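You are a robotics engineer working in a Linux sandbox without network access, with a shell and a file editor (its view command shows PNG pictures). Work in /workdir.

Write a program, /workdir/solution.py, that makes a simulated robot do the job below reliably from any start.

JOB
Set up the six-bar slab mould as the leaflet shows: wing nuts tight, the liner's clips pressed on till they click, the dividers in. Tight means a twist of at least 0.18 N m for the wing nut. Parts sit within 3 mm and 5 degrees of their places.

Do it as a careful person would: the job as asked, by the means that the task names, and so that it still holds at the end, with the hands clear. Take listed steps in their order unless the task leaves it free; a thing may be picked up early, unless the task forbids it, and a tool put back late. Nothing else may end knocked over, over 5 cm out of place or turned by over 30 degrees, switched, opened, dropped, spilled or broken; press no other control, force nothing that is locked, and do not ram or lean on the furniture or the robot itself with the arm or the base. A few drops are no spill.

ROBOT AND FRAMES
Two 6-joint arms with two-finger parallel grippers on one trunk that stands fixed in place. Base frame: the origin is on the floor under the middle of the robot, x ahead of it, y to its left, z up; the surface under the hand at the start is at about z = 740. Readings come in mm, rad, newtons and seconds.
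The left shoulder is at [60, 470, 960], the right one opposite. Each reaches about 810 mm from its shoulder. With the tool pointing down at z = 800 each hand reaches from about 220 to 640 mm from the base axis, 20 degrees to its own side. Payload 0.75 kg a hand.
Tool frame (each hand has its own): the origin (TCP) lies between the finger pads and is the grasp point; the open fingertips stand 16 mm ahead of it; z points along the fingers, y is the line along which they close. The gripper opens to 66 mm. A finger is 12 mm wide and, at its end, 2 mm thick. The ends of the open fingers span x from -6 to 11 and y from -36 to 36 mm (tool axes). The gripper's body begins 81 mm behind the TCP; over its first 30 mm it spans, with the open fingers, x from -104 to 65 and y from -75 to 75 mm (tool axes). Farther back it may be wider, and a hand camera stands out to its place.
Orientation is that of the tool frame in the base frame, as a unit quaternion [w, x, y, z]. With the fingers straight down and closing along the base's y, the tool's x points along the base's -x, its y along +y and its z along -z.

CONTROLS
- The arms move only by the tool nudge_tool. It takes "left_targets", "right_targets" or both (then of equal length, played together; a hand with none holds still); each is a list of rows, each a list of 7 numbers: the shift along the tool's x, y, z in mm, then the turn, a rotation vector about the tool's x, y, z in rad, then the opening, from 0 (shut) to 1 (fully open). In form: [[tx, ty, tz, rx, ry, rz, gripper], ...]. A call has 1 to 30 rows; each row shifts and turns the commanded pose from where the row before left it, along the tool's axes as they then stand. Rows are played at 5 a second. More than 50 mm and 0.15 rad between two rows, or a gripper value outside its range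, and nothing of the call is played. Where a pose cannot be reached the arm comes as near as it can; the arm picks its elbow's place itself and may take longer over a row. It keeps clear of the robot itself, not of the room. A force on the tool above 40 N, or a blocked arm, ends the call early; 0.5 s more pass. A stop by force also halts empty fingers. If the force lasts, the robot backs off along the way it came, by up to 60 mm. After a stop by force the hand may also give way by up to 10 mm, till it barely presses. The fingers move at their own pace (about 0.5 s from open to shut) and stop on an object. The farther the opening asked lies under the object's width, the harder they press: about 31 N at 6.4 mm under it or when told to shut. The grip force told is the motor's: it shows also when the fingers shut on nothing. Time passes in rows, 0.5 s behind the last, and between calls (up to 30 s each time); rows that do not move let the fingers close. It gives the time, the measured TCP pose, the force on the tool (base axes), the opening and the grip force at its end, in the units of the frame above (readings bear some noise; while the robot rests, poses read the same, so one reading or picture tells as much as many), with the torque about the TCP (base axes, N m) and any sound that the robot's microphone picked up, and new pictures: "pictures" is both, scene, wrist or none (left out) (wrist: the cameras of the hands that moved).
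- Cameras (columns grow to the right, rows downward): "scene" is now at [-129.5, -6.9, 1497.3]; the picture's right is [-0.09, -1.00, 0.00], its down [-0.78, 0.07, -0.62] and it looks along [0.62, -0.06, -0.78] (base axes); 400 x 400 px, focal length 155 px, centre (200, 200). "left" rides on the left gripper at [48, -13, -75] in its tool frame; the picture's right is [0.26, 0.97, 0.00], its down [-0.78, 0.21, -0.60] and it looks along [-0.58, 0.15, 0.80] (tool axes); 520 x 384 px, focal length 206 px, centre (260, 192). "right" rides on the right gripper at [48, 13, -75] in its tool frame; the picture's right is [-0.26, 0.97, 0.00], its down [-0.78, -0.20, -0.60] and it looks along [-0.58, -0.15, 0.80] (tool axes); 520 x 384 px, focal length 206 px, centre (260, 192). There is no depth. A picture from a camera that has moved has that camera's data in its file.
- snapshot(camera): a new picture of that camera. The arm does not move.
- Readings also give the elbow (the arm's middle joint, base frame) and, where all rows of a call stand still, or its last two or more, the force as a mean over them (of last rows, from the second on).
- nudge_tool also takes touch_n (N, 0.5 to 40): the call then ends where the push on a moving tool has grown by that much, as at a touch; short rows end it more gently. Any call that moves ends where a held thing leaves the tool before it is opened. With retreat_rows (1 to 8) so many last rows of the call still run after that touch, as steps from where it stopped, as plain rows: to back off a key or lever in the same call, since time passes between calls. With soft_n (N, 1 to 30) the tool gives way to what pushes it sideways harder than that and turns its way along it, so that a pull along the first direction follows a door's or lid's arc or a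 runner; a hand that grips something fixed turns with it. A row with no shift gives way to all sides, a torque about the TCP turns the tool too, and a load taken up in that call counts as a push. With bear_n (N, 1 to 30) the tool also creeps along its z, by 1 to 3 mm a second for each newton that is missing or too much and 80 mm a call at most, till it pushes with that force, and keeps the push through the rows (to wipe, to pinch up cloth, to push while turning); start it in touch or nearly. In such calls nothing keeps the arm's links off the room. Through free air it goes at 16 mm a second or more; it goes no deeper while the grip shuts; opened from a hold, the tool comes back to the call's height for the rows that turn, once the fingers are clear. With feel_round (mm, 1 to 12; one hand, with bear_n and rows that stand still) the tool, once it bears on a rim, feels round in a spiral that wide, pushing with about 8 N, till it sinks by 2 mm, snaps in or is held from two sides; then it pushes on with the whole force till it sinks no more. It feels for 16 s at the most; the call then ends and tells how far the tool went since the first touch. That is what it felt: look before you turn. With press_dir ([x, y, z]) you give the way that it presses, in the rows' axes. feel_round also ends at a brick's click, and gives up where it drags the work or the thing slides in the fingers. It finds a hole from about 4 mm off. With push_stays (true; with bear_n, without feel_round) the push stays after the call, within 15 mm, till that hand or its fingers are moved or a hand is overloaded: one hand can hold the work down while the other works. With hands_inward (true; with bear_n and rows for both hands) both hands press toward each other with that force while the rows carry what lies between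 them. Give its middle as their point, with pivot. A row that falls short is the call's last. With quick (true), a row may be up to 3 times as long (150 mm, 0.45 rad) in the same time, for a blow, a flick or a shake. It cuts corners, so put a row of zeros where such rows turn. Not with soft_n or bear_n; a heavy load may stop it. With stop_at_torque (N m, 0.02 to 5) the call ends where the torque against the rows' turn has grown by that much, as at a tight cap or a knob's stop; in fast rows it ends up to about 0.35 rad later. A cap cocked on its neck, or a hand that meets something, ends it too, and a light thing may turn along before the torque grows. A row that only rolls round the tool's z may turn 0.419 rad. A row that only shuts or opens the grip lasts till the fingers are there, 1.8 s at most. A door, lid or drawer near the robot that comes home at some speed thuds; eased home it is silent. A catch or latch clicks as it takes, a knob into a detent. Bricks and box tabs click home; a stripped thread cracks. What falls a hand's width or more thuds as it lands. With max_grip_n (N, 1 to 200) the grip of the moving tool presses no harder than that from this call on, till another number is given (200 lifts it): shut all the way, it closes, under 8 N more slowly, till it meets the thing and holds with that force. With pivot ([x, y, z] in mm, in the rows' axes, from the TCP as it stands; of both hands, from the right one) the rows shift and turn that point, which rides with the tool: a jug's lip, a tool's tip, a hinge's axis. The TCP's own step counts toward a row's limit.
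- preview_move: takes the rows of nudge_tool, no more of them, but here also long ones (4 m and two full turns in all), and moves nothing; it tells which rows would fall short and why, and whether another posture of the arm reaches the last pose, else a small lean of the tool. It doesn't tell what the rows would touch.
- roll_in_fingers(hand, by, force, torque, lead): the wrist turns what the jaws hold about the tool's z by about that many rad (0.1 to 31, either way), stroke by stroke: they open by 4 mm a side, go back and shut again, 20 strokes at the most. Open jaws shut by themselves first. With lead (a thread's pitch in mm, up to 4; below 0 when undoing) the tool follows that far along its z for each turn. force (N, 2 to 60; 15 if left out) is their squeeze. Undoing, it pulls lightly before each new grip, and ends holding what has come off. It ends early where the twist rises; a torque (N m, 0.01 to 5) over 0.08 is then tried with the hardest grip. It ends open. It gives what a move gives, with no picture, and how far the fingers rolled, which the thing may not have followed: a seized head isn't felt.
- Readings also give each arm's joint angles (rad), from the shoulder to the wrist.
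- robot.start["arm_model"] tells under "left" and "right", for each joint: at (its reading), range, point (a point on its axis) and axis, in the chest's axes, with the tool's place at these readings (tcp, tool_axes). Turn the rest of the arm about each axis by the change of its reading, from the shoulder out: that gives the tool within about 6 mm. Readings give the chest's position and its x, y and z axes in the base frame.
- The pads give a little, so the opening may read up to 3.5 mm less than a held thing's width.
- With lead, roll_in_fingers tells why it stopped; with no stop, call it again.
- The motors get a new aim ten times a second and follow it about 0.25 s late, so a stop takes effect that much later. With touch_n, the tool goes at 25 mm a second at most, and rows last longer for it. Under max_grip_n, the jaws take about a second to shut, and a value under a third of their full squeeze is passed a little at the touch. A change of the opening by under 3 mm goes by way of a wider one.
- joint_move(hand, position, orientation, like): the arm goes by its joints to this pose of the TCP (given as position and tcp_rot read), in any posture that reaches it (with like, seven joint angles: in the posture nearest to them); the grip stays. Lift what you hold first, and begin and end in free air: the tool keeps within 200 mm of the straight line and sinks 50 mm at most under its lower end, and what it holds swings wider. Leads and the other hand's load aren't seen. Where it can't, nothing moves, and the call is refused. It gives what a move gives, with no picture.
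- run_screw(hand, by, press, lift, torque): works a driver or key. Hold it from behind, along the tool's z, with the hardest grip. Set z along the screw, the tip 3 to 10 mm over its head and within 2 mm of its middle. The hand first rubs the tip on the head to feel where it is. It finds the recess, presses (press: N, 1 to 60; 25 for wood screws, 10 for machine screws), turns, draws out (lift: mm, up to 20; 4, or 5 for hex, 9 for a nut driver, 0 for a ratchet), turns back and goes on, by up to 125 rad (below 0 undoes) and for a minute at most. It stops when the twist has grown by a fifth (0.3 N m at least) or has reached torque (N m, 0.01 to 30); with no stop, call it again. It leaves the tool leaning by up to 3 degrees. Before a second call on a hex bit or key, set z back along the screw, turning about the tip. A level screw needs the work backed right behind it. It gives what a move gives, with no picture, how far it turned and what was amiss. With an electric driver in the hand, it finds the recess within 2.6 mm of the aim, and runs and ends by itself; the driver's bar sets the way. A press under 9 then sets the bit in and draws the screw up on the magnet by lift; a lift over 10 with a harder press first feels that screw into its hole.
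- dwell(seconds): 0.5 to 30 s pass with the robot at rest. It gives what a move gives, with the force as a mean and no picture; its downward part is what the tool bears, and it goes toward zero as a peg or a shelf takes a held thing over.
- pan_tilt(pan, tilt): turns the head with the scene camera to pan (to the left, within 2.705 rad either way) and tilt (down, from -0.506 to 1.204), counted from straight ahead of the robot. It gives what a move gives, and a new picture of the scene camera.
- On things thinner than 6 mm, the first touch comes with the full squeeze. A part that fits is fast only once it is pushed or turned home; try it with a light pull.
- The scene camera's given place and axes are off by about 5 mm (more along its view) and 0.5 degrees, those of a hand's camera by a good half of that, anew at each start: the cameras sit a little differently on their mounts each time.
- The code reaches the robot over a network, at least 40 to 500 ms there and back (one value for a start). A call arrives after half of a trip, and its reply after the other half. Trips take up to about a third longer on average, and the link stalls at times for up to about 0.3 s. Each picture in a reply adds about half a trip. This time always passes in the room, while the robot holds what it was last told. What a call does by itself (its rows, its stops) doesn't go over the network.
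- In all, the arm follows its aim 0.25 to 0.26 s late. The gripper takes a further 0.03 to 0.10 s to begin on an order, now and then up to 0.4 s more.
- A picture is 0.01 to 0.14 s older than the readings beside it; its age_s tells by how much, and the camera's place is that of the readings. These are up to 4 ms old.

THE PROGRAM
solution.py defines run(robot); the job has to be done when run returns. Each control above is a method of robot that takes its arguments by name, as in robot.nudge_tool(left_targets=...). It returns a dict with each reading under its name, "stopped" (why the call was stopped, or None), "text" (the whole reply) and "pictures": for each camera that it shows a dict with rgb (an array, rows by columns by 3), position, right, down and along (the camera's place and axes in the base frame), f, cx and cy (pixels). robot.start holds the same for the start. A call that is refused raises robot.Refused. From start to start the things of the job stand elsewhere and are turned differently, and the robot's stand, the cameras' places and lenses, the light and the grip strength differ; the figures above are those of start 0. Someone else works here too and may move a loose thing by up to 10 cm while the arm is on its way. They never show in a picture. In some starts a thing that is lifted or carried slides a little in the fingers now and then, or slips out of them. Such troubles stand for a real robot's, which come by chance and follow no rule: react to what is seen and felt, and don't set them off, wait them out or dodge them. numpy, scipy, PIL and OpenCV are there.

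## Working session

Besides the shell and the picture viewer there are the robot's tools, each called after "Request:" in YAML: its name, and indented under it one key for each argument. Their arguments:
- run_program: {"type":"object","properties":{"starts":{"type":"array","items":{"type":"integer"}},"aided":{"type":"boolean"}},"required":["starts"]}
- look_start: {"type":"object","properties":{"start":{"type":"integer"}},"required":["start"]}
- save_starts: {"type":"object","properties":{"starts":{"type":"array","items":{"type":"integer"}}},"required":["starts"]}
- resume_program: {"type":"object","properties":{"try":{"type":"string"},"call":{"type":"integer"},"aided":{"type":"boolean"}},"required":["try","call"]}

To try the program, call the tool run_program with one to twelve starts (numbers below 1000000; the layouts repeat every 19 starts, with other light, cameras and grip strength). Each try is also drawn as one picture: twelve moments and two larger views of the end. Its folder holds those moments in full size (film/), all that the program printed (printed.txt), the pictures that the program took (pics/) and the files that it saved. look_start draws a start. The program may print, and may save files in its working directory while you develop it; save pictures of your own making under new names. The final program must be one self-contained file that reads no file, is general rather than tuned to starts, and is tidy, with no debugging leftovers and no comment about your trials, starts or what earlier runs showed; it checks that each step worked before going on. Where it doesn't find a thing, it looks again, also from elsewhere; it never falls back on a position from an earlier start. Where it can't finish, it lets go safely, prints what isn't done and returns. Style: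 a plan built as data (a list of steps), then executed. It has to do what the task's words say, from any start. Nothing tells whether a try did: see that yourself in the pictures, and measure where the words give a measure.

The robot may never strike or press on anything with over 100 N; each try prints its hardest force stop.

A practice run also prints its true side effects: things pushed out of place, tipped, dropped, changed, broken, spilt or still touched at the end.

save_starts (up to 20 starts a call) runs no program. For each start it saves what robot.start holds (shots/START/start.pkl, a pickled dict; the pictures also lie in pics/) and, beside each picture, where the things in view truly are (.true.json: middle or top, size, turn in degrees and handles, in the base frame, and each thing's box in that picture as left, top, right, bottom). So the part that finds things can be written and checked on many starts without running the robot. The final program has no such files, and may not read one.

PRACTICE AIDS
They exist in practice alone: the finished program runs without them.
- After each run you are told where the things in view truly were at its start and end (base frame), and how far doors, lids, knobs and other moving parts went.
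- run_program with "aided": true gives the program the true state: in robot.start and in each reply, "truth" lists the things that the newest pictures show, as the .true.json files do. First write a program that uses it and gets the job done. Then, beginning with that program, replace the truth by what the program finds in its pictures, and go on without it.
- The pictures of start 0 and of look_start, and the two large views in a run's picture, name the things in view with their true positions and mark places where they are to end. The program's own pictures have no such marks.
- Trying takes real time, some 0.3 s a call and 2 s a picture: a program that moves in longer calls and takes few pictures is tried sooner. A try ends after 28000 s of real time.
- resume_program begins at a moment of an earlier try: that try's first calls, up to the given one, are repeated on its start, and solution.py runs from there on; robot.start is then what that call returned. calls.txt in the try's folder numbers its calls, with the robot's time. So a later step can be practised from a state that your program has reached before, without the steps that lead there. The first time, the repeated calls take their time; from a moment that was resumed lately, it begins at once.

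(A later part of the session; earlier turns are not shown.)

```bash
cd /workdir && cat src/a_*.py src/b_*.py
```

```text
"""Set up the six-bar slab mould with two soft arms and their hand cameras.

All poses are 4x4 matrices in the frame of the green board: origin in the middle of its top, x away from the
robot, y to the left, z up, in mm. One Kalman filter holds the poses of the parts and the errors of both arms,
and every hand picture corrects it by the edges of the parts' models. PLAN, at the end, lists the work.
"""
from collections import Counter
from contextlib import suppress
from dataclasses import dataclass
from functools import lru_cache
from itertools import islice, product

import cv2
import numpy as np
from scipy import ndimage
from scipy.spatial import ConvexHull, cKDTree
from scipy.spatial.transform import Rotation


class Trouble(Exception):
    """A step did not work out."""


# ---------------------------------------------------------------- poses

X, Y, Z = np.eye(3)
DEGREE = np.pi / 180


def frame(rotation=None, origin=(0, 0, 0)):
    pose = np.eye(4)
    if rotation is not None:
        pose[:3, :3] = rotation
    pose[:3, 3] = origin
    return pose


def shift(x=0.0, y=0.0, z=0.0):
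    return frame(None, (x, y, z))


def turn(axis, angle):
    """Rotation about axis 0, 1 or 2; an array of angles gives an array of poses."""
    angle = np.asarray(angle, float)
    pose = np.broadcast_to(np.eye(4), angle.shape + (4, 4)).copy()
    i, j = (axis + 1) % 3, (axis + 2) % 3
    pose[..., i, i] = pose[..., j, j] = np.cos(angle)
    pose[..., j, i] = np.sin(angle)
    pose[..., i, j] = -np.sin(angle)
    return pose


def inverse(pose):
    return np.linalg.inv(pose)


def apply(pose, points):
    return np.asarray(points, float) @ np.swapaxes(pose[..., :3, :3], -1, -2) + (
        pose[:3, 3] if pose.ndim == 2 else pose[..., None, :3, 3])


def from_vector(step):
    return frame(Rotation.from_rotvec(step[3:]).as_matrix(), step[:3])


def to_vector(pose):
    return np.r_[pose[:3, 3], Rotation.from_matrix(pose[:3, :3]).as_rotvec()]


def adjoint(pose):
    """Carries a small motion (shift, turn) from the axes of a pose to the outer ones."""
    rotation, result = pose[:3, :3], np.zeros((6, 6))
    result[:3, :3] = result[3:, 3:] = rotation
    result[:3, 3:] = np.cross(pose[:3, 3], rotation.T).T
    return result


def norm(vectors):
    return np.linalg.norm(vectors, axis=-1)


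def unit(vectors):
    return vectors / (norm(vectors)[..., None] + 1e-12)


def heading(pose):
    return np.arctan2(pose[1, 0], pose[0, 0])


def spread(shift_mm, turn_degrees):
    """Covariance of a pose from standard deviations, each one number or three."""
    return np.diag(np.r_[np.ones(3) * shift_mm, np.ones(3) * turn_degrees * DEGREE] ** 2)


def settled(pose, floor):
    """The upright pose nearest to this one, standing at the floor's height."""
    return shift(pose[0, 3], pose[1, 3], floor) @ turn(2, heading(pose))


# ---------------------------------------------------------------- models of the things

# Tones of each material (see `tones`) on a face that looks up and on an upright one, and how much its hue varies.
COLOURS = {
    'room': ((4.3, 0.1, -0.2), (4.3, 0.1, -0.2), 0.6), 'table': ((4.9, 0, 0), (4.0, 0, -0.1), 0.12),
    'green': ((4.95, -0.23, -0.23), (3.9, 0.1, -0.5), 0.15), 'base': ((5.5, 0.08, -0.4), (3.9, 0.7, -1.2), 0.3),
    'wood': ((5.15, 0.5, -0.7), (4.35, 0.7, -1.2), 0.33), 'batten': ((5.3, 0.4, -0.65), (4.0, 0.45, -0.85), 0.3),
    'white': ((5.5, 0.05, -0.07), (5.05, 0.07, -0.16), 0.15), 'blue': ((5.2, -0.85, 0.6), (4.2, -0.5, 0.5), 0.35),
    'steel': ((5.1, 0.05, -0.1), (4.5, 0.1, -0.2), 0.5), 'hole': ((3.7, 0.7, -1.0), (3.7, 0.7, -1.0), 0.8),
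    'black': ((4.4, 0.05, -0.05), (3.7, -0.08, -0.2), 0.22)}
MATERIALS = list(COLOURS)
MAX_FACES = 14


class Solid:
    """A convex piece of one material."""

    def __init__(self, points, material):
        self.points, self.material = np.array(points, float), MATERIALS.index(material)
        self.hull = ConvexHull(self.points)
        _, first = np.unique(np.round(self.hull.equations, 4), axis=0, return_index=True)
        planes = self.hull.equations[first]
        self.planes = np.resize(planes, (MAX_FACES, 4))
        on_plane = (np.abs(self.points @ planes[:, :3].T + planes[:, 3]) < 1e-3).astype(int)
        self.edges = self.points[np.argwhere(np.triu(on_plane @ on_plane.T >= 2, 1))]
        self.corners = np.array(list(product(*zip(self.points.min(0), self.points.max(0)))))

    def skin(self, step):
        """Points all over the surface, about `step` apart."""
        found = []
        for a, b, c in self.points[self.hull.simplices]:
            count = int(2 * max(norm(b - a), norm(c - a), norm(c - b)) / step) + 1
            i, j = np.triu_indices(count + 1)
            found.append(a + np.outer(i, b - a) / count + np.outer(count - j, c - a) / count)
        found = np.vstack(found)
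        _, first = np.unique(np.floor(found / step), axis=0, return_index=True)
        return np.vstack([self.points, found[first]])


def block(xs, ys, zs, material):
    return Solid(list(product(xs, ys, zs)), material)


def taper(low, high, material):
    """The solid between two rectangles, each given as (xs, ys, z)."""
    return Solid([(x, y, z) for xs, ys, z in (low, high) for x in xs for y in ys], material)


def rod(x, y, radius, zs, material):
    angles = np.arange(12) * np.pi / 6
    return Solid([(x + radius * np.cos(a), y + radius * np.sin(a), z) for a in angles for z in zs], material)


class Shape:
    """Solids that move as one, with points along their edges."""

    def __init__(self, solids, step=1.0):
        self.solids = solids
        self.planes = np.array([solid.planes for solid in solids])
        self.corners = np.array([solid.corners for solid in solids])
        self.materials = np.array([solid.material for solid in solids])
        self.points = np.vstack([solid.points for solid in solids])
        self.low, self.high = self.points.min(0), self.points.max(0)
        self.centre, self.radius = (self.low + self.high) / 2, norm(self.high - self.low) / 2
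        dots, steps = [], []
        for start, end in np.vstack([solid.edges for solid in solids]):
            count = int(round(norm(end - start) / step))
            dots += [start + np.outer(np.arange(count) + 0.5, end - start) / max(count, 1)]
            steps += [np.tile((end - start) / max(count, 1), (count, 1))]
        self.dots, self.steps = np.vstack(dots), np.vstack(steps)

    @lru_cache(maxsize=None)
    def skin(self, step):
        return np.vstack([solid.skin(step) for solid in self.solids])


def depth_outside(shape, points):
    """Roughly how far each point lies outside a shape; negative inside."""
    return (points @ np.swapaxes(shape.planes[..., :3], 1, 2) + shape.planes[:, None, :, 3]).max(2).min(0)


BOTH = (1, -1)
TABLE = -9.4
BASE_X, BASE_TOP, WALL_TOP, STUD_TOP = 40.0, 14.0, 76.0, 84.0
STUD_X, STUD_Y, GROOVE_Y, LINER_FLOOR = 74.0, 128.0, 101.5, 4.0


def board_shape():
    """The table, the board, the battens round the base and the rack of the dividers."""
    solids = [block((-150, 150), (-425, 425), (TABLE, -0.6), 'green'),
              block((-204, 612), (-600, 600), (TABLE - 30, TABLE), 'table')]
    for s in BOTH:
        solids += [block((BASE_X + s * 96, BASE_X + s * 106), (-87, 87), (0, 7), 'batten'),
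                   block((BASE_X - 57.5, BASE_X + 57.5), (s * 146, s * 156), (0, 7), 'batten')]
        solids += [block(xs, (-308 + s * 40, -292 + s * 40), (0, 20), 'batten')
                   for xs in ((-140, -127), (-123, -82), (-78, -37), (-33, -20))]
    return Shape(solids, 2.0)


def base_shape(x0=0.0):
    studs = [rod(x0 + x * STUD_X, y * STUD_Y, 2.8, (BASE_TOP, STUD_TOP), 'steel') for x, y in product(BOTH, BOTH)]
    return Shape([block((x0 - 95, x0 + 95), (-145, 145), (2, BASE_TOP), 'base')] + studs)


def long_wall_shape():
    """Its grooves are on the +y side."""
    solids = [block((-145, 145), (-9, 3), (0, 62), 'wood'),
              block((7 - GROOVE_Y, GROOVE_Y - 7), (3, 9), (0, 62), 'wood')]
    for s in BOTH:
        solids += [block((s * (GROOVE_Y + 7), s * 145), (3, 9), (0, 62), 'wood'),
                   rod(s * STUD_Y, 0, 3.6, (-0.05, 62.05), 'hole')]
    return Shape(solids)


def liner_shape():
    solids = [block((-94, 94), (-64, 64), (0, LINER_FLOOR), 'white')]
    for s in BOTH:
        solids += [block((-94, 94), (s * 60, s * 64), (0, 62), 'white'),
                   block((s * 90, s * 94), (-64, 64), (0, 62), 'white')]
        solids += [block((s * 85, s * 90), (k * 2.1, k * 4.1), (LINER_FLOOR, 44), 'white') for k in BOTH]
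    return Shape(solids)


def divider_shape(half_length, slots, back):
    """A plate whose slots, at the given places along it, leave only the heights `back`."""
    ends = [-half_length] + [x + s * 2.6 for x in slots for s in (-1, 1)] + [half_length]
    solids = [block(ends[i:i + 2], (-1.5, 1.5), (0, 56), 'blue') for i in range(0, len(ends), 2)]
    return Shape(solids + [block((-half_length, half_length), (-1.5, 1.5), back, 'blue')])


def clip_shape():
    solids = [block((-15.5, 15.5), (-13.4, 13.4), (18, 29), 'black')]
    for s in BOTH:
        leg = ((-16, 16), (s * 12.5, s * 13.9), 6)
        solids += [taper(leg, leg[:2] + (18,), 'black'), taper(((-16, 16), (s * 13.9, s * 15.3), 0), leg, 'black')]
    return Shape(solids)


def nut_shape():
    outline = ((6, 2), (12, 4.2), (17.5, 12.5), (14.6, 17.5), (11.6, 18), (9.1, 17.8), (6, 9))
    wings = [Solid([(s * x, y, z) for x, z in outline for y in (-1.3, 1.3)], 'steel') for s in BOTH]
    return Shape([rod(0, 0, 6.3, (0, 9), 'steel'), rod(0, 0, 3.1, (8, 9.05), 'hole')] + wings)


@lru_cache(maxsize=None)
def hand_shape(opening, side):
    """Fingers, gripper body, camera and wrist in the tool's axes; the camera is turned to one side."""
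    solids = []
    for s in BOTH:
        tip, knuckle, root, foot = (
            (xs, (s * (opening / 2 + inner), s * (opening / 2 + outer)), z) for xs, inner, outer, z in (
                ((-5, 6), 0, 2.5, 16), ((-17, 19.5), 3, 23, -38), ((-24, 28), 5, 26, -58), ((-24, 24), 0, 26, -81)))
        solids += [taper(tip, knuckle, 'black'), taper(knuckle, root, 'black'), taper(root, foot, 'black')]
    camera = apply(turn(2, -0.26 * side), list(product((28, 63), (-20, 20), (-111, -72))))
    solids += [block((-30, 30), (-75, 75), (-111, -81), 'black'), Solid(camera, 'black'),
               block((-104, -30), (-24, 24), (-122, -81), 'black'), block((-36, 36), (-36, 36), (-235, -111), 'black')]
    return Shape(solids, 50.0)


HALF_TURN = turn(2, np.pi)


@dataclass(frozen=True, eq=False)
class Kind:
    name: str
    shape: Shape
    mass: float = 0.0
    twins: tuple = (np.eye(4), HALF_TURN)  # the poses in which it looks the same
    lying: tuple = ()  # the turns (axis, degrees) at which it can lie other than upright

    @property
    def small(self):
        return self.shape.radius < 40

    def rests(self):
        """The poses in which it stands or lies on the origin."""
        for pose in [np.eye(4)] + [turn(axis, angle * DEGREE) for axis, angle in self.lying]:
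            points = apply(pose, self.shape.points)
            yield shift(*-(points.min(0) + points.max(0))[:2] / 2, -points[:, 2].min()) @ pose


def upended(height):
    return shift(z=height) @ turn(1, np.pi)


BOARD = Kind('board', board_shape())
BASE = Kind('base', base_shape())
EMPTY_NEST = Kind('board with the base', Shape(BOARD.shape.solids + base_shape(BASE_X).solids))
LONG_WALL = Kind('long wall', long_wall_shape(), 0.19, (np.eye(4), upended(62)), ((0, 90), (0, -90)))
END_WALL = Kind('end wall', Shape([block((-70.5, 70.5), (-6, 6), (0, 62), 'wood')]), 0.06,
                (np.eye(4), HALF_TURN, upended(62), upended(62) @ HALF_TURN), ((0, 90),))
NUT = Kind('wing nut', nut_shape(), 0.01, lying=((0, 104), (1, 35)))
LINER = Kind('liner', liner_shape(), 0.2)
CLIP = Kind('clip', clip_shape(), 0.01, lying=((0, 90), (1, 90), (0, 180)))
LONG_DIVIDER = Kind('long divider', divider_shape(89, (-30, 30), (0, 27)), 0.03, lying=((0, 90),))
SHORT_DIVIDER = Kind('short divider', divider_shape(59, (0,), (29, 56)), 0.02, lying=((0, 90),))
```

```bash
cd /workdir && cat src/h_*.py
```

```text
# ---------------------------------------------------------------- choosing grasps

@dataclass
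class Grasp:
    pose: np.ndarray  # of the tool, in the part's axes
    width: float
    cost: float
    firm: bool = True  # whether it is good for seating the part, not just for carrying it

    @property
    def opening(self):
        return min(self.width + 14, FULL_OPENING)


def pinches(tip, yaw, width, leans, cost=0.0):
    """Grasps from above, the fingers reaching down to `tip`; the jaws close along y turned by yaw, and lean about it."""
    return [Grasp(shift(*tip) @ turn(2, yaw + flip) @ shift(z=5 * abs(np.sin(lean * DEGREE)))
                  @ turn(1, np.pi + lean * DEGREE) @ shift(z=-16), width, cost + (lean / 40) ** 2)
            for lean in leans for flip in (0, np.pi)]


def plate_grasps(places, height, width, cost_per_mm):
    return [grasp for x in places for grasp in pinches((x, 0, height), 0, width, range(-60, 61, 15), abs(x) * cost_per_mm)]


def across_grasps(places, height, thickness, reach, firm=True):
    """Grasps over the whole height of a plate, from either face, with the fingertips `reach` past its middle."""
    return [Grasp(shift(x, -reach * s, height / 2) @ turn(0, s * np.pi / 2) @ turn(1, slant * DEGREE) @ turn(2, flip)
                  @ shift(z=-16), height, 2 + abs(x) / 15 + (slant / 30) ** 2 + 12 / thickness, firm)
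            for x, s, slant, flip in product(places, BOTH, (-30, -15, 0, 15, 30), (0, np.pi))]


def round_grasps(centre, yaw, width, cost):
    """Grasps for carrying only, from all round the line along which the jaws close: y, turned by yaw."""
    return [Grasp(shift(*centre) @ turn(2, yaw + flip) @ turn(1, angle * DEGREE) @ shift(z=past - 16), width, cost + 6 / past, False)
            for angle, flip, past in product(range(0, 360, 10), (0, np.pi), (2.5, 4.5, 7))]


def list_grasps(kind):
    if kind is LONG_WALL:
        return plate_grasps((-60, -30, 0, 30, 60), 40, 18, 1 / 15) + across_grasps((-30, -15, 0, 15, 30), 62, 18, 5)
    if kind is END_WALL:
        return plate_grasps((-55, -30, -15, 0, 15, 30, 55), 42, 12, 1 / 30) + across_grasps((-35, 0, 35), 62, 12, 4, False)
    if kind is LONG_DIVIDER:
        return plate_grasps((-55, -12, 0, 12, 55), 38, 3, 1 / 50) + across_grasps((-55, 0, 55), 56, 3, 1, False)
    if kind is SHORT_DIVIDER:
        return plate_grasps((-35, -20, 20, 35), 38, 3, 1 / 50) + across_grasps((-30, 30), 56, 3, 1, False)
    if kind is LINER:
        leans = range(-45, 46, 15)
        sides = [pinches((x, s * 62, 43), 0, 4, leans, abs(x) / 20) for x in (-25, 0, 25) for s in BOTH]
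        ends = [pinches((s * 92, y, 43), np.pi / 2, 4, leans, 4) for y in (-16, 16) for s in BOTH]
        return sum(sides + ends, [])
    if kind is CLIP:
        return (pinches((0, 0, 20.5), np.pi / 2, 32, (-60, -56, -52, -46, -38, -30, -15, 0, 15, 30))
                + pinches((0, 0, 20), 0, 28, (-45, -30, -15, 0, 15, 30), 0.5)
                + round_grasps((0, 0, 21), np.pi / 2, 32, 2) + round_grasps((0, 0, 21), 0, 28, 2))
    wings = [Grasp(grasp.pose, grasp.width, grasp.cost, False)
             for s in BOTH for grasp in pinches((s * 13, 0, 9.5), 0, 2.6, range(-45, 46, 15), 2)]
    return (pinches((0, 0, 1.5), 0, 12.6, (-40, -30, -20, -10, 0, 10, 20, 30)) + wings
            + round_grasps((0, 0, 12.5), np.pi / 2, 35, 2))


@lru_cache(maxsize=None)
def grasps_of(kind):
    """The grasps of a kind of part in which only the fingers touch it."""
    def touches(grasp):
        body = np.vstack([solid.skin(12) for solid in hand_shape(0, 0).solids[6:]])
        return depth_outside(kind.shape, apply(grasp.pose, body)).min() < 4
    return [grasp for grasp in list_grasps(kind) if not touches(grasp)]


@dataclass
class Seat:
    """Where a part is to go: it comes down from `entry` above a goal, and may be let go up to `early` above it.
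    The hand must be able to turn it there by `twist` either way."""
    goals: list
    entry: float
    early: float
    twist: float = 0.0


@dataclass
class Move:
    """An arm with a grasp on a part that is at a pose; the part may be let go `early` mm above it."""
    arm: Arm
    grasp: Grasp
    pose: np.ndarray
    cost: float
    early: float = 0.0

    @property
    def tool(self):
        return self.pose @ self.grasp.pose


BACK_OFF = shift(z=-45)


def cheapest(moves, count=1):
    return sorted(moves, key=lambda move: move.cost)[:count]


class Planner:
    """Finds how a part gets to its seat: directly, by setting it down for a new grasp, or from hand to hand."""

    def __init__(self, world, part, shunned=()):
        self.world, self.part, self.shunned = world, part, shunned
        self.terrain, self.grasps = Terrain(world, [part]), grasps_of(part.kind)

    def reach(self, arm, tools, lift):
        """The cost of working at tool poses, which includes backing off from them and lifting."""
        joints, cost = arm.solve(tools)
        for near in (tools @ BACK_OFF, shift(z=lift) @ tools):
            there, more = arm.solve(near, joints)
            cost = cost + 0.3 * more + np.where(np.abs(there - joints).max(-1) < 0.8, 0, np.inf)
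        return cost

    def crowding(self, arm, tool, opening):
        """The cost of having little room round the hand: infinite where there is none."""
        tools = np.array([tool @ shift(z=-back) for back in (0, 15, 45)])
        for margin, cost in ((2, 0.0), (1, 4.0)):
            if self.terrain.hand_clearance(arm, tools, opening, margin).min() > 0:
                return cost
        return np.inf

    def candidates(self, arm, grasps, poses, lift, twist=0.0):
        """Moves that are within reach, the cheapest first; obstacles are not yet regarded."""
        holds = np.array([grasp.pose for grasp in grasps])
        costs = [self.reach(arm, np.array(poses)[:, None] @ turn(2, angle) @ holds, lift) for angle in {-twist, twist}]
        cost = np.max(costs, 0) + [grasp.cost + 3 * self.shunned.count(id(grasp)) for grasp in grasps]
        order = np.argsort(cost, axis=None)[:np.isfinite(cost).sum()]
        return [Move(arm, grasps[j], poses[i], cost[i, j]) for i, j in zip(*np.unravel_index(order, cost.shape))]

    def picks(self):
        moves = [move for arm in self.world.arms for move in self.candidates(arm, self.grasps, [self.part.pose], 40)]
        for move in moves:
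            move.cost += self.crowding(move.arm, move.tool, move.grasp.opening)
        return [move for move in moves if np.isfinite(move.cost)]

    def placings(self, seat, arms, grasps):
        """For each arm, grasp and goal the best move that seats the part."""
        found, grasps = {}, [grasp for grasp in grasps if grasp.firm]
        for arm, early in product(arms if grasps else (), np.linspace(0, seat.early, int(seat.early / 5) + 1)):
            for goal_number, goal in enumerate(seat.goals):
                for move in self.candidates(arm, grasps, [shift(z=early) @ goal], seat.entry + 8 - early, seat.twist):
                    key, cost = (arm.name, goal_number, id(move.grasp)), move.cost + early / 25
                    least = found[key].cost if key in found else np.inf
                    if cost < least - 0.5:
                        cost += self.crowding(arm, move.tool, min(move.grasp.width + 8, FULL_OPENING))
                        if cost < least:
                            found[key] = Move(arm, move.grasp, goal, cost, early)
        return list(found.values())

    def free_spots(self):
        """Poses on the board in which the part would stand free, or from which a small part would tip upright."""
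        kind = self.part.kind
        xs, ys = (np.arange(kind.shape.low[i] - 3, kind.shape.high[i] + 5, 4) for i in (0, 1))
        foot = np.column_stack(grid(xs, ys, [10.5]))
        poses = np.array([shift(x, y) @ turn(2, yaw * DEGREE) for x, y, yaw in zip(*grid(
            (-128, -100, -20, 60), np.arange(-210, 400, 35), np.arange(0, 360, 30)))])
        points = apply(poses, foot)
        poses = poses[(self.terrain.clearance(points, 2) > 0) & (points[..., 0].min(1) > -152)]
        tips = turn(0, np.array((0, -14, 14, -26, 26) if kind.small and self.part.pose[2, 2] < 0.5 else (0,)) * DEGREE)
        tips[:, 2, 3] = -apply(tips, kind.shape.points)[..., 2].min(1)
        return (poses[:, None] @ tips).reshape(-1, 4, 4)

    def by_table(self, takes, placings):
        """The best (cost, take, setting down, placing) with a new grasp on the board in between."""
        spots, best = self.free_spots(), []
        upright = np.array([settled(spot, 0) for spot in spots]).reshape(-1, 4, 4)
        legs = []
        for ends, poses in ((takes, spots), (placings, upright)):
            costs = np.array([self.reach(end.arm, poses @ end.grasp.pose, 40) + end.cost for end in ends])
            for end, cost in zip(ends, costs):
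                lowest = apply(poses @ end.grasp.pose, end.arm.shape(end.grasp.opening).points)[..., 2].min(1)
                cost += np.where(lowest > 0, 20 * (1 - poses[:, 2, 2]), np.inf)
            legs.append((ends, poses, costs))
        for spot in np.argsort(sum(costs.min(0) for _, _, costs in legs))[:60]:
            chosen = [next(((costs[i, spot], ends[i]) for i in np.argsort(costs[:, spot])[:12] if np.isfinite(costs[i, spot])
                            and self.crowding(ends[i].arm, poses[spot] @ ends[i].grasp.pose, ends[i].grasp.opening) < 9), None)
                      for ends, poses, costs in legs]
            if all(chosen):
                (first, take), (second, placing) = chosen
                best.append((first + second + 4, take, Move(take.arm, take.grasp, spots[spot], 0), placing))
                if len(best) > 5:
                    break
        return min(best, key=lambda way: way[0], default=None)

    def parking(self):
        """The best move that sets the held part down on a free spot."""
        arm, spots = self.part.holder, self.free_spots()
        moves = self.candidates(arm, [Grasp(inverse(self.part.place), arm.opening, 0)], spots, 40) if len(spots) else []
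        return next((move for move in moves[:200] if self.crowding(arm, move.tool, move.grasp.opening) < 9), None)

    def press(self, spot):
        """The best move that puts the tips of shut fingers on a spot, their breadth across its x if possible."""
        pokes = [grasp for yaw in range(0, 180, 30) for grasp in pinches(
            (0, 0, 0), yaw * DEGREE, 0, range(-60, 61, 10), abs(yaw - 90) / 45)]
        moves = cheapest([move for arm in self.world.arms for move in self.candidates(arm, pokes, [spot], 40)], 100)
        return next((move for move in moves if self.crowding(move.arm, shift(z=5) @ move.tool, 0) < 9), None)

    def by_air(self, takes, placings):
        """The best (cost, take, passing on, placing) with the other hand taking over in the air."""
        middle = np.mean([arm.base[:3, 3] for arm in self.world.arms], 0)
        poses = np.array([shift(middle[0] + x, middle[1] + y, 150) @ turn(2, yaw * DEGREE) @ turn(0, tilt * DEGREE)
                          for x, y, yaw, tilt in zip(*grid((300, 380), (-100, 0, 100), range(0, 360, 30), (-50, -30, 0, 30, 50)))])
        poses = np.concatenate([poses @ twin for twin in self.part.kind.twins if twin[2, 2] * self.part.pose[2, 2] > -0.5])
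        costs = [np.array([self.reach(end.arm, poses @ end.grasp.pose, 10) + end.cost for end in ends])
                 for ends in (takes, placings)]
        total = costs[0][:, None] + costs[1] + 3 * (1 - np.abs(poses[:, 2, 2]))
        total[np.equal.outer([end.arm.side for end in takes], [end.arm.side for end in placings])] = np.inf
        best = total.min(2)
        for i, j in zip(*np.unravel_index(np.argsort(best, axis=None)[:min(1500, np.isfinite(best).sum())], best.shape)):
            if self.side_by_side(takes[i].grasp, placings[j].grasp):
                for k in np.argsort(total[i, j])[:3]:
                    if np.isfinite(total[i, j, k]) and self.arms_clear(poses[k], takes[i], placings[j]):
                        return total[i, j, k] + 6, takes[i], Move(placings[j].arm, placings[j].grasp, poses[k], 0), placings[j]
        return None

    def relays(self, placings):
        """Holds of the other arm from which the part can be passed on for one of the best placings."""
        return [Move(self.world.other(move.arm), grasp, move.pose, move.cost + grasp.cost + 8)
                for move in cheapest(placings, 2) for grasp in cheapest(self.grasps, 50) if self.side_by_side(grasp, move.grasp)]

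    def arms_clear(self, pose, *moves):
        """Whether both arms can hold the part at this pose."""
        clouds = [move.arm.cloud(move.arm.solve(pose @ move.grasp.pose)[0]) for move in moves]
        return min(self.terrain.clearance(cloud, 2) for cloud in clouds) > 5 and all(
            cKDTree(a).query(b[-len(FOREARM_SKIN):])[0].min() > 50 for a, b in (clouds, clouds[::-1]))

    @staticmethod
    def side_by_side(first, second):
        """Whether two hands can hold a part with these grasps at once."""
        between = inverse(first.pose) @ second.pose
        if norm(between[:3, 3]) < 25:
            return False
        points = hand_shape(round(second.opening), 0).skin(10)
        points = np.vstack([apply(between @ shift(z=-back), points) for back in (0, 40)])
        return np.isinf(hand_tree(round(first.opening)).query(points, distance_upper_bound=12)[0]).all()

    def way(self, seat):
        """(cost, take, stop on the way or None, placing); `take` is the present grasp if the part is in a hand."""
        part, placings = self.part, self.placings(seat, self.world.arms, self.grasps)
        if part.holder:
            takes = [Move(part.holder, Grasp(inverse(part.place), part.holder.opening, 0, part.holder.grasp.firm), part.pose, 0)]
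            direct = [(takes[0], move) for move in self.placings(seat, [part.holder], [takes[0].grasp])]
        else:
            takes = self.picks()
            direct = [(take, move) for take, move in product(takes, placings) if take.arm is move.arm and take.grasp is move.grasp]
        ways = [(take.cost + move.cost, take, None, move) for take, move in direct]
        if takes and placings and min((way[0] for way in ways), default=np.inf) > cheapest(placings)[0].cost + 7:
            takes, placings = cheapest(takes, 80), cheapest(placings, 40)
            if part.kind in (END_WALL, LINER, NUT, CLIP):
                ways.append(self.by_table(takes, placings))
            if part.kind not in (NUT, CLIP):
                ways.append(self.by_air(takes, placings))
                if not any(ways):
                    ways.append(self.by_air(takes, self.relays(placings)))
        return min(filter(None, ways), key=lambda way: way[0], default=None)


@lru_cache(maxsize=None)
def hand_tree(opening):
    return cKDTree(hand_shape(opening, 0).skin(5))
```

```bash
cd /workdir && cat src/i_*.py src/j_*.py
```

```text
# ---------------------------------------------------------------- handling parts

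IN_FINGERS = spread((1.5, 0.3, 1.5), (1.0, 1.5, 0.7))  # of a part just grasped, in the tool's axes
SLIPPED = spread((3.0, 0.1, 3.0), (0.3, 4.0, 0.3))
NUDGED = spread((5, 5, 1), (2, 2, 6))
SETTLING, JAMMED = spread((1, 1, 1.5), 0.7), spread((0.5, 0.5, 6), (2, 2, 0.5))
SEATED, ON_STUD = spread((0.8, 0.8, 0.1), (0.1, 0.1, 0.4)), spread((0.5, 0.5, 1), (0.5, 0.5, 10))
TIGHT = 0.42  # N m as read, with the wrist's friction
START_TWIST = 20 * DEGREE
FORK_GAP, FORK_LIFT = 20.0, 24.0


def in_part_axes(covariance, place):
    carry = adjoint(inverse(place))
    return carry @ covariance @ carry.T


def foot_points(kind, pose):
    """The corners of the face of a part's box that is lowest in this pose, in the part's axes."""
    corners = np.array(list(product(*zip(kind.shape.low, kind.shape.high))))
    return corners[np.argsort(apply(pose, corners)[:, 2])[:4]]


class Handler(Finder):
    """Takes parts, carries them and lets them go."""

    def __init__(self, robot, world):
        super().__init__(robot, world)
        self.shunned = []  # grasps that have failed

    def glide(self, arm, tools, step=20.0, **options):
        return self.play(arm, self.straight(arm, tools, step), **options)

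    def go_near(self, arm, tool, standoff, **options):
        """Travels to a standoff from which the hand can go straight to a tool pose."""
        return self.travel(arm, arm.solve(standoff, arm.solve(tool)[0])[0], **options)

    def widest(self, arm, tool, least):
        """The widest opening for which there is room: it gives the camera the best view."""
        terrain = Terrain(self.world)
        return FULL_OPENING if terrain.clearance(apply(tool, arm.shape(FULL_OPENING).skin(5)), 2) > 0 else least

    def line_up(self, part, move):
        """Brings the open fingers before a part, and makes sure by sight that it is there."""
        arm, grasp, sightings = move.arm, move.grasp, part.sightings
        standoff = shift(z=-4 - min(part.kind.shape.radius, 24))
        if not part.holder:
            part.slack = about_middle(part.kind, part.pose, NUDGED)
        tool = part.pose @ grasp.pose
        self.go_near(arm, tool, tool @ BACK_OFF, grip=self.widest(arm, tool @ BACK_OFF, grasp.opening), look=True)
        for _ in range(4):
            if part.misses and not part.holder:
                break
            self.glide(arm, [part.pose @ grasp.pose @ standoff], grip=grasp.opening, look=True)
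            miss = to_vector(inverse(part.pose @ grasp.pose) @ arm.tool())
            if abs(miss[1]) + 8 * norm(miss[3:]) < (grasp.opening - grasp.width) / 2 - 0.8 and abs(miss[0]) < 3:
                break
        if part.sightings == sightings or part.misses:
            note('not seen', part.kind.name, part.misses)
            if not part.holder:
                self.world.lose(part)
                raise Trouble('the %s is not where it was' % part.kind.name)

    def take(self, part, move):
        """Grasps a part that stands on the table or is held by the other hand."""
        arm, grasp, giver = move.arm, move.grasp, part.holder
        self.shunned.append(id(grasp))
        self.line_up(part, move)
        self.glide(arm, [part.pose @ grasp.pose], step=8, rest=1)
        miss = to_vector(inverse(arm.tool()) @ part.pose @ grasp.pose)
        if abs(miss[2]) > 6:
            raise Trouble('the fingers do not get round the %s' % part.kind.name)
        self.play(arm, [None], grip=0, rest=2)
        note('took', part.kind.name, arm.name, 'w', grasp.width, arm.opening, grasp.firm, 'lean', np.degrees(np.arccos(-arm.tool()[2, 2])), miss[:3])
        if not max(grasp.width - 4, grasp.width / 2) < arm.opening < grasp.width + 2.5:
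            self.let_go(arm, grasp.opening)
            part.inspected = False
            raise Trouble('the fingers missed the %s' % part.kind.name)
        place = from_vector(miss * (1, 0, 1, 0, 1, 0)) @ inverse(grasp.pose)
        self.world.put(part, arm.tool() @ place, in_part_axes(IN_FINGERS, place), arm)
        arm.grasp, part.slack = grasp, in_part_axes(2 * SLIPPED, place)
        if giver:
            self.let_go(giver, min(giver.opening + 20, FULL_OPENING))
            self.look(arm)
        else:
            self.glide(arm, [shift(z=rise) @ arm.tool() for rise in (6, 40)], look=True)
        self.shunned.pop()
        if part.misses:
            note('held not seen', part.kind.name)

    def withdraw(self, arm):
        """Gets a hand, with what it holds, out from among things."""
        if not arm.held and Terrain(self.world).clearance(arm.cloud(arm.joints, 8), 2) < 10:
            self.let_go(arm, min(max(arm.opening, arm.grip) + 6, FULL_OPENING))
        for _ in range(5):
            if Terrain(self.world).clearance(arm.cloud(arm.joints, 8), 2) < 10:
                self.glide(arm, [shift(z=25) @ arm.tool()], step=8)

    def put_away(self, arm):
        """Sets the held part down on a free spot, to be looked for and grasped anew."""
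        part = arm.held
        move = Planner(self.world, part).parking()
        if move:
            self.set_down(move)
            self.world.lose(part)

    def recover(self, anew):
        """After a trouble: frees the hands, puts away what they hold if so told, and looks for what is missing."""
        self.world.jolt()
        for arm in 2 * self.world.arms:
            with suppress(Trouble, self.robot.Refused):
                self.withdraw(arm)
        with suppress(Trouble, self.robot.Refused):
            for arm in self.world.arms:
                if anew and arm.held and arm.held.kind not in (LONG_DIVIDER, SHORT_DIVIDER):
                    self.put_away(arm)
            while self.world.missing:
                part = self.world.missing.pop()
                self.seek(part.kind, part.middle)

    def stand_back(self):
        for arm in self.world.arms:
            with suppress(Trouble, self.robot.Refused):
                if arm.held:
                    self.put_away(arm)
                self.park(arm)

    def let_go(self, arm, opening):
        """Opens the fingers and backs away, rising as it does so if something stands behind the hand."""
        self.play(arm, [None], grip=opening, rest=1)
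        tool, terrain = arm.tool(), Terrain(self.world)
        ends = [shift(z=rise) @ tool @ shift(z=-back) for back, rise in ((45, 0), (35, 12), (28, 25))]
        end = max(ends, key=lambda end: min(terrain.hand_clearance(arm, end, opening, 2), 5))
        self.glide(arm, [tool @ shift(z=-8), end])

    def release(self, arm, covariance):
        """Takes the strain off the held part, opens the fingers and backs away."""
        part = arm.held
        self.play(arm, [arm.joints], rest=1)
        self.world.put(part, part.pose, covariance)
        self.let_go(arm, min(arm.opening + 10, FULL_OPENING))

    def set_down(self, move):
        arm, part = move.arm, move.arm.held
        tool = move.pose @ inverse(part.place)
        self.go_near(arm, tool, shift(z=35) @ tool, look=True)
        tool = move.pose @ inverse(part.place)
        self.glide(arm, [shift(z=8) @ tool, shift(z=-1.5) @ tool], step=8, rest=1)
        self.release(arm, spread((1.5, 1.5, 0.3), (0.5, 0.5, 3)))
        part.place, part.inspected = settled(part.pose, 0.0), False

    def hand_over(self, part, move):
        giver = part.holder
        tool = move.pose @ inverse(part.place)
        self.go_near(giver, tool, tool, look=True)
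        self.take(part, move)

    def watch(self, arm, target, later):
        """Brings the other hand's camera to see a point from the side, clear of this arm's `later` tool poses."""
        other, terrain = self.world.other(arm), Terrain(self.world)
        joints, cost, directions = self.viewpoints(other, target, (160, 210))
        cost += 4 * np.abs(directions @ unit(arm.camera()[:3, 3] - target)) + 3 * directions[:, 2]
        body = cKDTree(arm.cloud(np.array([arm.joints] + self.straight(arm, later, 30))).reshape(-1, 3))
        hand = cKDTree(apply(arm.tool(), arm.shape().skin(12)))
        for index in np.argsort(cost)[:400]:
            sight = target + np.outer(np.arange(30, 160, 10), directions[index])
            if terrain.clearance(sight, 0) > 0 and self.apart(sight, hand, 18):
                cloud = other.cloud(joints[index], 12, FULL_OPENING)
                if terrain.clearance(cloud, 2) > 12 and self.apart(cloud, body, 45):
                    stops = self.route(other, joints[index])
                    if stops:
                        with suppress(Trouble):
                            self.follow(other, stops, grip=FULL_OPENING, look=True)
                            return other
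        return None


class Fitter(Handler):
    """Fits parts into the mould. The methods that carry out a step return its part."""

    def __init__(self, robot, world):
        super().__init__(robot, world)
        self.base = self.guide = world.add(BASE, shift(BASE_X), spread((0.7, 0.7, 0.05), (0.02, 0.02, 0.3)))
        self.base.goal, self.base.seated = np.eye(4), True

    def mould(self):
        """The pose of the base, as the part has it that guides the present one."""
        return settled(self.guide.pose @ inverse(self.guide.goal), 0.0)

    def find_parts(self, _):
        self.explore()

    def seat_of(self, step):
        *origin, yaw = step.place
        place = self.mould() @ shift(*origin)
        if yaw is None:
            return Seat([place @ turn(2, angle * DEGREE) for angle in range(0, 360, 15)], step.entry, step.early, START_TWIST)
        return Seat([place @ turn(2, yaw * DEGREE) @ twin for twin in step.kind.twins], step.entry, step.early)

    def bring(self, step):
        """Gets a part for a step into a hand that can seat it; returns that hand's move."""
        self.guide = next((part for part in self.world.parts if part.seated and part.kind is step.guide), self.base)
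        for _ in range(10):
            held = [arm.held for arm in self.world.arms if arm.held]
            parts = held or [part for part in self.world.parts if part.kind is step.kind and not part.seated]
            ways = [(Planner(self.world, part, self.shunned).way(self.seat_of(step)), part) for part in parts]
            way, part = min(ways, key=lambda way: way[0][0] if way[0] else 1e3 + way[1].inspected, default=(None, None))
            if part and part.kind.small and not part.inspected:
                self.inspect(part)
            elif not way:
                if not held:
                    self.explore()
                raise Trouble('no %s can be brought to its place' % step.kind.name)
            else:
                _, take, stop, placing = way
                if not part.holder:
                    self.take(part, take)
                elif not stop:
                    return placing
                elif stop.arm is part.holder:
                    self.set_down(stop)
                else:
                    self.hand_over(part, stop)
        raise Trouble('the %s does not get into the right hand' % step.kind.name)

    def misfit(self, part):
        """How far each corner of a part's foot is from its place."""
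        goal = self.mould() @ part.goal
        points = foot_points(part.kind, goal)
        return apply(part.pose, points) - apply(goal, points)

    def over_goal(self, arm, height):
        """The tool pose that holds the part `height` above its place."""
        return shift(z=height) @ self.mould() @ arm.held.goal @ inverse(arm.held.place)

    def align(self, arm, height, watcher, tolerance):
        for _ in range(3):
            self.glide(arm, [self.over_goal(arm, height)], look=True)
            if watcher:
                self.look(watcher)
            misfit = self.misfit(arm.held) - height * Z
            if np.abs(misfit[:, :2]).max() < tolerance:
                break
        note('align', misfit.mean(0), np.abs(misfit).max(0), arm.held.misses)

    def stir(self, arm, height, radius):
        """Rubs the held part round on what bears it, so that it drops into its seat."""
        part, phases = arm.held, np.arange(1, 23) * 0.85
        swing = np.minimum(radius / part.kind.shape.radius, 2 * DEGREE)
        goal, tools = shift(z=height) @ self.mould() @ part.goal, []
        for size, phase in zip(np.minimum(0.4 + phases / 12, 1), phases):
            tools.append(shift(*size * radius * np.array([np.cos(phase), np.sin(phase)])) @ goal
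                         @ turn(2, size * swing * np.sin(0.62 * phase)) @ inverse(part.place))
        self.glide(arm, tools + [self.over_goal(arm, height)], rest=1)

    def depth(self, arm, watcher):
        """How high the highest corner of the held part's foot is over its place, by sight."""
        self.world.loosen(arm.held, in_part_axes(SLIPPED / 4, arm.held.place))
        for eye in filter(None, (arm, watcher)):
            self.look(eye)
        note('depth', self.misfit(arm.held)[[0, 3]], arm.held.misses)
        return self.misfit(arm.held)[:, 2].max()

    def approach(self, step, move):
        """Carries the held part over its place."""
        arm, part = move.arm, move.arm.held
        note('approach', arm.name, 'early', move.early, 'lean', np.degrees(np.arccos(-move.tool[2, 2])), 'cost', move.cost)
        part.goal = inverse(self.mould()) @ move.pose
        self.world.loosen(part, in_part_axes(SLIPPED, part.place))
        self.go_near(arm, self.over_goal(arm, move.early), self.over_goal(arm, step.entry + 20), look=True)

    def second_eye(self, step, move):
        """Has the other hand watch the held part go in, if there is room for it."""
        lowest = self.over_goal(move.arm, move.early)
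        target = apply(move.pose, foot_points(step.kind, move.pose)).mean(0) + step.entry * Z
        return self.watch(move.arm, target, [lowest, lowest @ BACK_OFF])

    def enter(self, step, move):
        """Lowers the held part into the mouth of its seat."""
        arm, watcher = move.arm, None
        self.approach(step, move)
        for attempt in range(5):
            if attempt == (0 if step.kind is LONG_WALL else 1):
                watcher = self.second_eye(step, move)
                note('watcher', bool(watcher))
            self.align(arm, step.entry + 4, watcher, 1.2)
            self.glide(arm, [self.over_goal(arm, step.entry - 6)], step=3, rest=1)
            if self.depth(arm, watcher) < step.entry - 3:
                return
            self.stir(arm, step.entry - 6, 2.0)
            if self.depth(arm, watcher) < step.entry - 3:
                return
        raise Trouble('the %s does not go in' % step.kind.name)

    def height_of(self, part, arm):
        """How far a part that was left in its seat stands proud of it, as a hand sees it; infinite if it is not there."""
        self.world.put(part, self.mould() @ part.goal, about_middle(part.kind, self.mould() @ part.goal, SETTLING))
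        part.slack = about_middle(part.kind, part.pose, JAMMED)
        sightings = part.sightings
        self.look(arm)
        if part.sightings == sightings:
            self.circle(part.middle, (200, 250), 35, 2)
        note('left at', self.misfit(part)[[0, 3]], part.misses, truth_of(ROBOT, part.kind, part.middle))
        part.slack = None
        return np.inf if part.sightings == sightings else self.misfit(part)[:, 2].max()

    def press_down(self, step, part, force):
        """Presses on the higher end of a part with the tips of shut fingers; returns the arm."""
        shape, goal = part.kind.shape, self.mould() @ shift(*step.place[:3]) @ turn(2, step.place[3] * DEGREE)
        slope = part.pose[2, 0] * (part.pose[:3, 0] @ goal[:3, 0])
        spot = goal @ shift(np.clip(20 * slope, -0.5, 0.5) * shape.high[0], 0, LINER_FLOOR if part.kind is LINER else shape.high[2])
        move = Planner(self.world, part).press(spot)
        if move is None:
            raise Trouble('no hand can press on the %s' % part.kind.name)
        arm, proud = move.arm, max(self.misfit(part)[:, 2].max(), 0)
        self.go_near(arm, move.tool, shift(z=proud + 25 + 55 * (part.kind is LINER)) @ move.tool, grip=0, look=True)
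        self.glide(arm, [shift(z=proud + 3) @ move.tool, move.tool], step=5)
        self.play(arm, [arm.solve(move.tool, arm.joints)[0]] * 3, push=np.linspace(0, force, 4)[1:], rest=2)
        self.glide(arm, [shift(z=12) @ move.tool, shift(z=40 + 40 * (part.kind is LINER)) @ move.tool])
        self.play(arm, [None], grip=FULL_OPENING)
        return arm

    def leave(self, step, arm, clicked=lambda: True):
        """Lets the held part go in its seat, and sees to it that it is all the way down."""
        part = arm.held
        self.release(arm, SETTLING)
        part.place = self.mould() @ part.goal
        for force in (12, 22, 32, None):
            proud = self.height_of(part, arm)
            if proud < 2.2 and (clicked() or not force):
                self.world.put(part, self.mould() @ part.goal, about_middle(part.kind, part.pose, SEATED))
                part.seated = True
                self.world.jolt()
                return part
            if np.isinf(proud):
                self.world.lose(part)
                raise Trouble('the %s is not in its place' % part.kind.name)
            if force:
                arm = self.press_down(step, part, force)
        raise Trouble('the %s does not go all the way down' % part.kind.name)

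    def insert(self, step):
        move = self.bring(step)
        self.enter(step, move)
        self.glide(move.arm, [self.over_goal(move.arm, move.early - 1)], step=8, rest=1)
        note('down', self.misfit(move.arm.held)[[0, 3]])
        return self.leave(step, move.arm)

    def snap_on(self, step):
        """Presses a clip down, harder each time, till it clicks."""
        move = self.bring(step)
        arm, clicks = move.arm, self.clicks
        self.enter(step, move)
        for force in (0, 8, 16, 24):
            self.glide(arm, [self.over_goal(arm, 0)], step=4, push=force, rest=2)
            note('press', force, self.misfit(arm.held)[[0, 3]], self.clicks - clicks, np.array(ROBOT.last[arm.name + '_force']), truth_of(ROBOT, CLIP, arm.held.middle))
            if self.clicks > clicks:
                break
        return self.leave(step, arm, lambda: self.clicks > clicks)

    def start_nut(self, step):
        """Turns a nut on the tip of its stud, till a light pull shows that the thread has caught."""
        move = self.bring(step)
        arm, nut, watcher = move.arm, move.arm.held, None
        self.approach(step, move)
        first, last = (nut.goal @ turn(2, s * START_TWIST) for s in BOTH)
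        for attempt in range(5):
            if attempt == 1:
                watcher = self.second_eye(step, move)
            nut.goal = first
            self.align(arm, step.entry + 3, watcher, 0.9)
            self.glide(arm, [self.over_goal(arm, step.entry - 1)], step=2, rest=1)
            nut.goal = last
            self.glide(arm, [self.over_goal(arm, step.entry - 1)], push=6, rest=1)
            pressed = nut.middle[2]
            self.glide(arm, [self.over_goal(arm, step.entry + 6)], step=2, rest=1)
            note('pull', nut.middle[2] - pressed, pressed)
            if nut.middle[2] - pressed < 4:
                self.glide(arm, [self.over_goal(arm, step.entry - 1)], step=4)
                self.release(arm, ON_STUD)
                nut.place, nut.seated = shift(z=step.entry - 1) @ self.mould() @ nut.goal, True
                return nut
            self.world.loosen(nut, in_part_axes(SLIPPED, nut.place))
        raise Trouble('the thread of the wing nut does not catch')

    def fork(self, arm, seat, lean, height, back=0.0):
        """The posture with the open fingers to both sides of the hub of a nut that is `height` above its seat."""
        away = seat - arm.base[:3, 3]
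        tips, wings = max(height + 2, 2 + 13.7 * np.sin(lean)), height + 11
        tool = (frame(None, seat + wings * Z) @ turn(2, np.arctan2(away[1], away[0])) @ turn(1, np.pi - lean)
                @ shift(z=(wings - tips) / np.cos(lean) - 16 - back))
        return arm.solve(tool)

    def see_nut(self, arm, nut):
        """Finds by sight how a nut on its stud is turned; returns how high it is over its seat."""
        seat = self.mould() @ nut.goal
        self.world.parts.remove(nut)
        view, others = self.look(arm), self.world.things()
        self.world.parts.append(nut)
        fits = [fit_shape([view], NUT.shape, shift(z=height) @ seat @ turn(2, yaw * DEGREE), spread((1, 1, 2), (1, 1, 12)), others)
                for yaw in range(0, 180, 30) for height in (1, 6)]
        fit = max(filter(None, fits), key=lambda fit: fit.share, default=None)
        note('nut', fit and (fit.share.__round__(2), fit.count, (fit.pose[:3, 3] - seat[:3, 3]).round(1), (heading(fit.pose) / DEGREE).round()), truth_of(ROBOT, NUT, nut.middle))
        if fit is None or fit.share < 0.45:
            raise Trouble('the wing nut does not show on its stud')
        height = np.clip(fit.pose[2, 3] - seat[2, 3], 0, 7)
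        self.world.put(nut, shift(z=height) @ seat @ turn(2, heading(fit.pose) - heading(seat)), ON_STUD)
        return height

    def wring(self, arm):
        """Rolls the wrist on in small steps; tells whether the twist has become that of a tight nut."""
        joints = arm.joints
        for step in range(1, 9):
            self.play(arm, [joints - np.eye(6)[5] * arm.side * 0.1 * step], rest=2)
            note('wring', arm.twist * 100, arm.joints[5] / DEGREE)
            if abs(arm.twist) > TIGHT:
                return True
        return False

    def run_down(self, arm, nut, lean, height):
        """Turns a nut by half turns, with the fingers as a fork round its hub, till the twist rises."""
        def rolled(joints, rolls):
            return [np.r_[joints[:5] + bias, arm.side * roll * DEGREE] for roll in rolls]
        seat, bias, back = apply(self.mould(), nut.goal[:3, 3]), np.zeros(5), []
        high = self.fork(arm, seat, lean, height, FORK_LIFT)[0]
        begin = min(range(-60, 120, 3), key=lambda roll: abs(np.sin(heading(arm.tool(rolled(high, [roll])[0])) - heading(nut.pose))))
        self.follow(arm, [arm.joints] + rolled(high, [begin]), grip=FORK_GAP)
        for _ in range(int(2 * height) + 8):
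            low, middle, high = (self.fork(arm, seat, lean, height, lift)[0] for lift in (0, FORK_LIFT / 2, FORK_LIFT))
            self.play(arm, back + rolled(middle, [begin]) + rolled(low, [begin]), rest=1)
            short = arm.tool()[:3, 3] - arm.tool(low)[:3, 3]
            if short[2] > 7:
                raise Trouble('the fingers do not get round the wing nut')
            bias = np.clip(bias + 0.5 * (low - arm.joints)[:5], -0.015, 0.015)
            stopped = self.roll(arm, arm.side * -113 * DEGREE, 0.41 if height > 2 else 0.17, 0.3)
            note('stroke', float(height), arm.twist * 100, stopped, arm.joints[5] / DEGREE, short, arm.tool()[:3, 3] - arm.tool(low)[:3, 3])
            if stopped or abs(arm.twist) > 0.25:
                return
            back, begin = rolled(low, (-90, -68)) + rolled(middle, [-68]) + rolled(high, np.linspace(-68, 112, 9)), 112
            height = max(height - 0.5, 0)
        raise Trouble('the wing nut does not come down')

    def tighten(self, step):
        self.guide, seat = self.base, apply(self.base.pose, step.place[:3])
        nut = min((part for part in self.world.parts if part.kind is NUT and part.seated), key=lambda part: norm(part.middle - seat))
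        arm, lean = min(product(self.world.arms, np.arange(0, 40, 2) * DEGREE),
                        key=lambda choice: self.fork(choice[0], seat, choice[1], 3)[1] + (choice[1] / (14 * DEGREE)) ** 2)
        above = self.fork(arm, seat, lean, 7, FORK_LIFT + 10)[0]
        note('fork', arm.name, lean / DEGREE)
        self.travel(arm, np.r_[above[:5], 0], grip=FULL_OPENING)
        self.run_down(arm, nut, lean, self.see_nut(arm, nut))
        tight = self.wring(arm)
        self.let_go(arm, FORK_GAP + 10)
        self.world.jolt()
        self.play(arm, [None], grip=FULL_OPENING)
        if self.see_nut(arm, nut) > 2.5 or not tight:
            raise Trouble('the wing nut is not tight yet')
        return nut

    def review(self, _):
        """Looks at the finished mould."""
        self.guide = self.base
        self.circle(self.base.middle, (260, 300), 25, 2)
        for part in self.world.parts:
            if part.seated:
                note('review', part.kind.name, np.abs(self.misfit(part)).max(0), part.misses, truth_of(ROBOT, part.kind, part.middle))


# ---------------------------------------------------------------- the job

@dataclass(eq=False)
class Step:
    """Something to do. For a part it tells the place on the base: x, y, z and turn; see Seat for `entry` and `early`."""
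    name: str
    action: callable
    kind: Kind = None
    place: tuple = None
    entry: float = 0.0
    early: float = 0.0
    guide: Kind = None  # the seated part that it goes into, if that has play on the base


FAR, NEAR, LEFT, RIGHT = 1, -1, 1, -1
CORNERS = {'near left': (NEAR, LEFT), 'near right': (NEAR, RIGHT), 'far left': (FAR, LEFT), 'far right': (FAR, RIGHT)}
CLIP_X, CLIP_Y, DIVIDER_FOOT = 71.5, 62.0, BASE_TOP + LINER_FLOOR
ATTEMPTS = 7

PLAN = [
    Step('find the parts', Fitter.find_parts),
    Step('put on the far long wall', Fitter.insert, LONG_WALL, (FAR * STUD_X, 0, BASE_TOP, 90), 70, 55),
    Step('put on the near long wall', Fitter.insert, LONG_WALL, (NEAR * STUD_X, 0, BASE_TOP, -90), 70, 55),
    Step('put in the right end wall', Fitter.insert, END_WALL, (0, RIGHT * GROOVE_Y, BASE_TOP, 0), 62, 30),
    Step('put in the left end wall', Fitter.insert, END_WALL, (0, LEFT * GROOVE_Y, BASE_TOP, 0), 62, 30),
    *[Step('%s the %s wing nut' % (verb, corner), action, NUT, (x * STUD_X, y * STUD_Y, WALL_TOP, None), 8, 7)
      for corner, (x, y) in CORNERS.items() for verb, action in (('start', Fitter.start_nut), ('tighten', Fitter.tighten))],
    Step('put in the liner', Fitter.insert, LINER, (0, 0, BASE_TOP, 90), 62, 35),
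    *[Step('press on the %s clip' % corner, Fitter.snap_on, CLIP, (x * CLIP_X, y * CLIP_Y, WALL_TOP - 18, 90), 18)
      for corner, (x, y) in reversed(CORNERS.items())],
    Step('put in the long divider', Fitter.insert, LONG_DIVIDER, (0, 0, DIVIDER_FOOT, 90), 58, 20, LINER),
    Step('put in the left short divider', Fitter.insert, SHORT_DIVIDER, (0, LEFT * 30, DIVIDER_FOOT, 0), 58, 20, LONG_DIVIDER),
    Step('put in the right short divider', Fitter.insert, SHORT_DIVIDER, (0, RIGHT * 30, DIVIDER_FOOT, 0), 58, 20, LONG_DIVIDER),
    Step('check the mould', Fitter.review),
]


def run(robot):
    fitter = Fitter(robot, World(robot.start, find_board(robot.start['pictures']['scene'])))
    results, attempts = {}, Counter()

    def undone():
        return [step for step in PLAN if step not in results or results[step] and not results[step].seated]

    while undone() and attempts[undone()[0]] < ATTEMPTS:
        step = undone()[0]
        attempts[step] += 1
        try:
            results[step] = step.action(fitter, step)
        except (Trouble, robot.Refused) as trouble:
            print('%s: %s' % (step.name, trouble))
            fitter.recover(anew=attempts[step] % 2 == 0)
    fitter.stand_back()
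    print('Not done: %s.' % ', '.join(step.name for step in undone()) if undone() else 'The mould is set up.')
```

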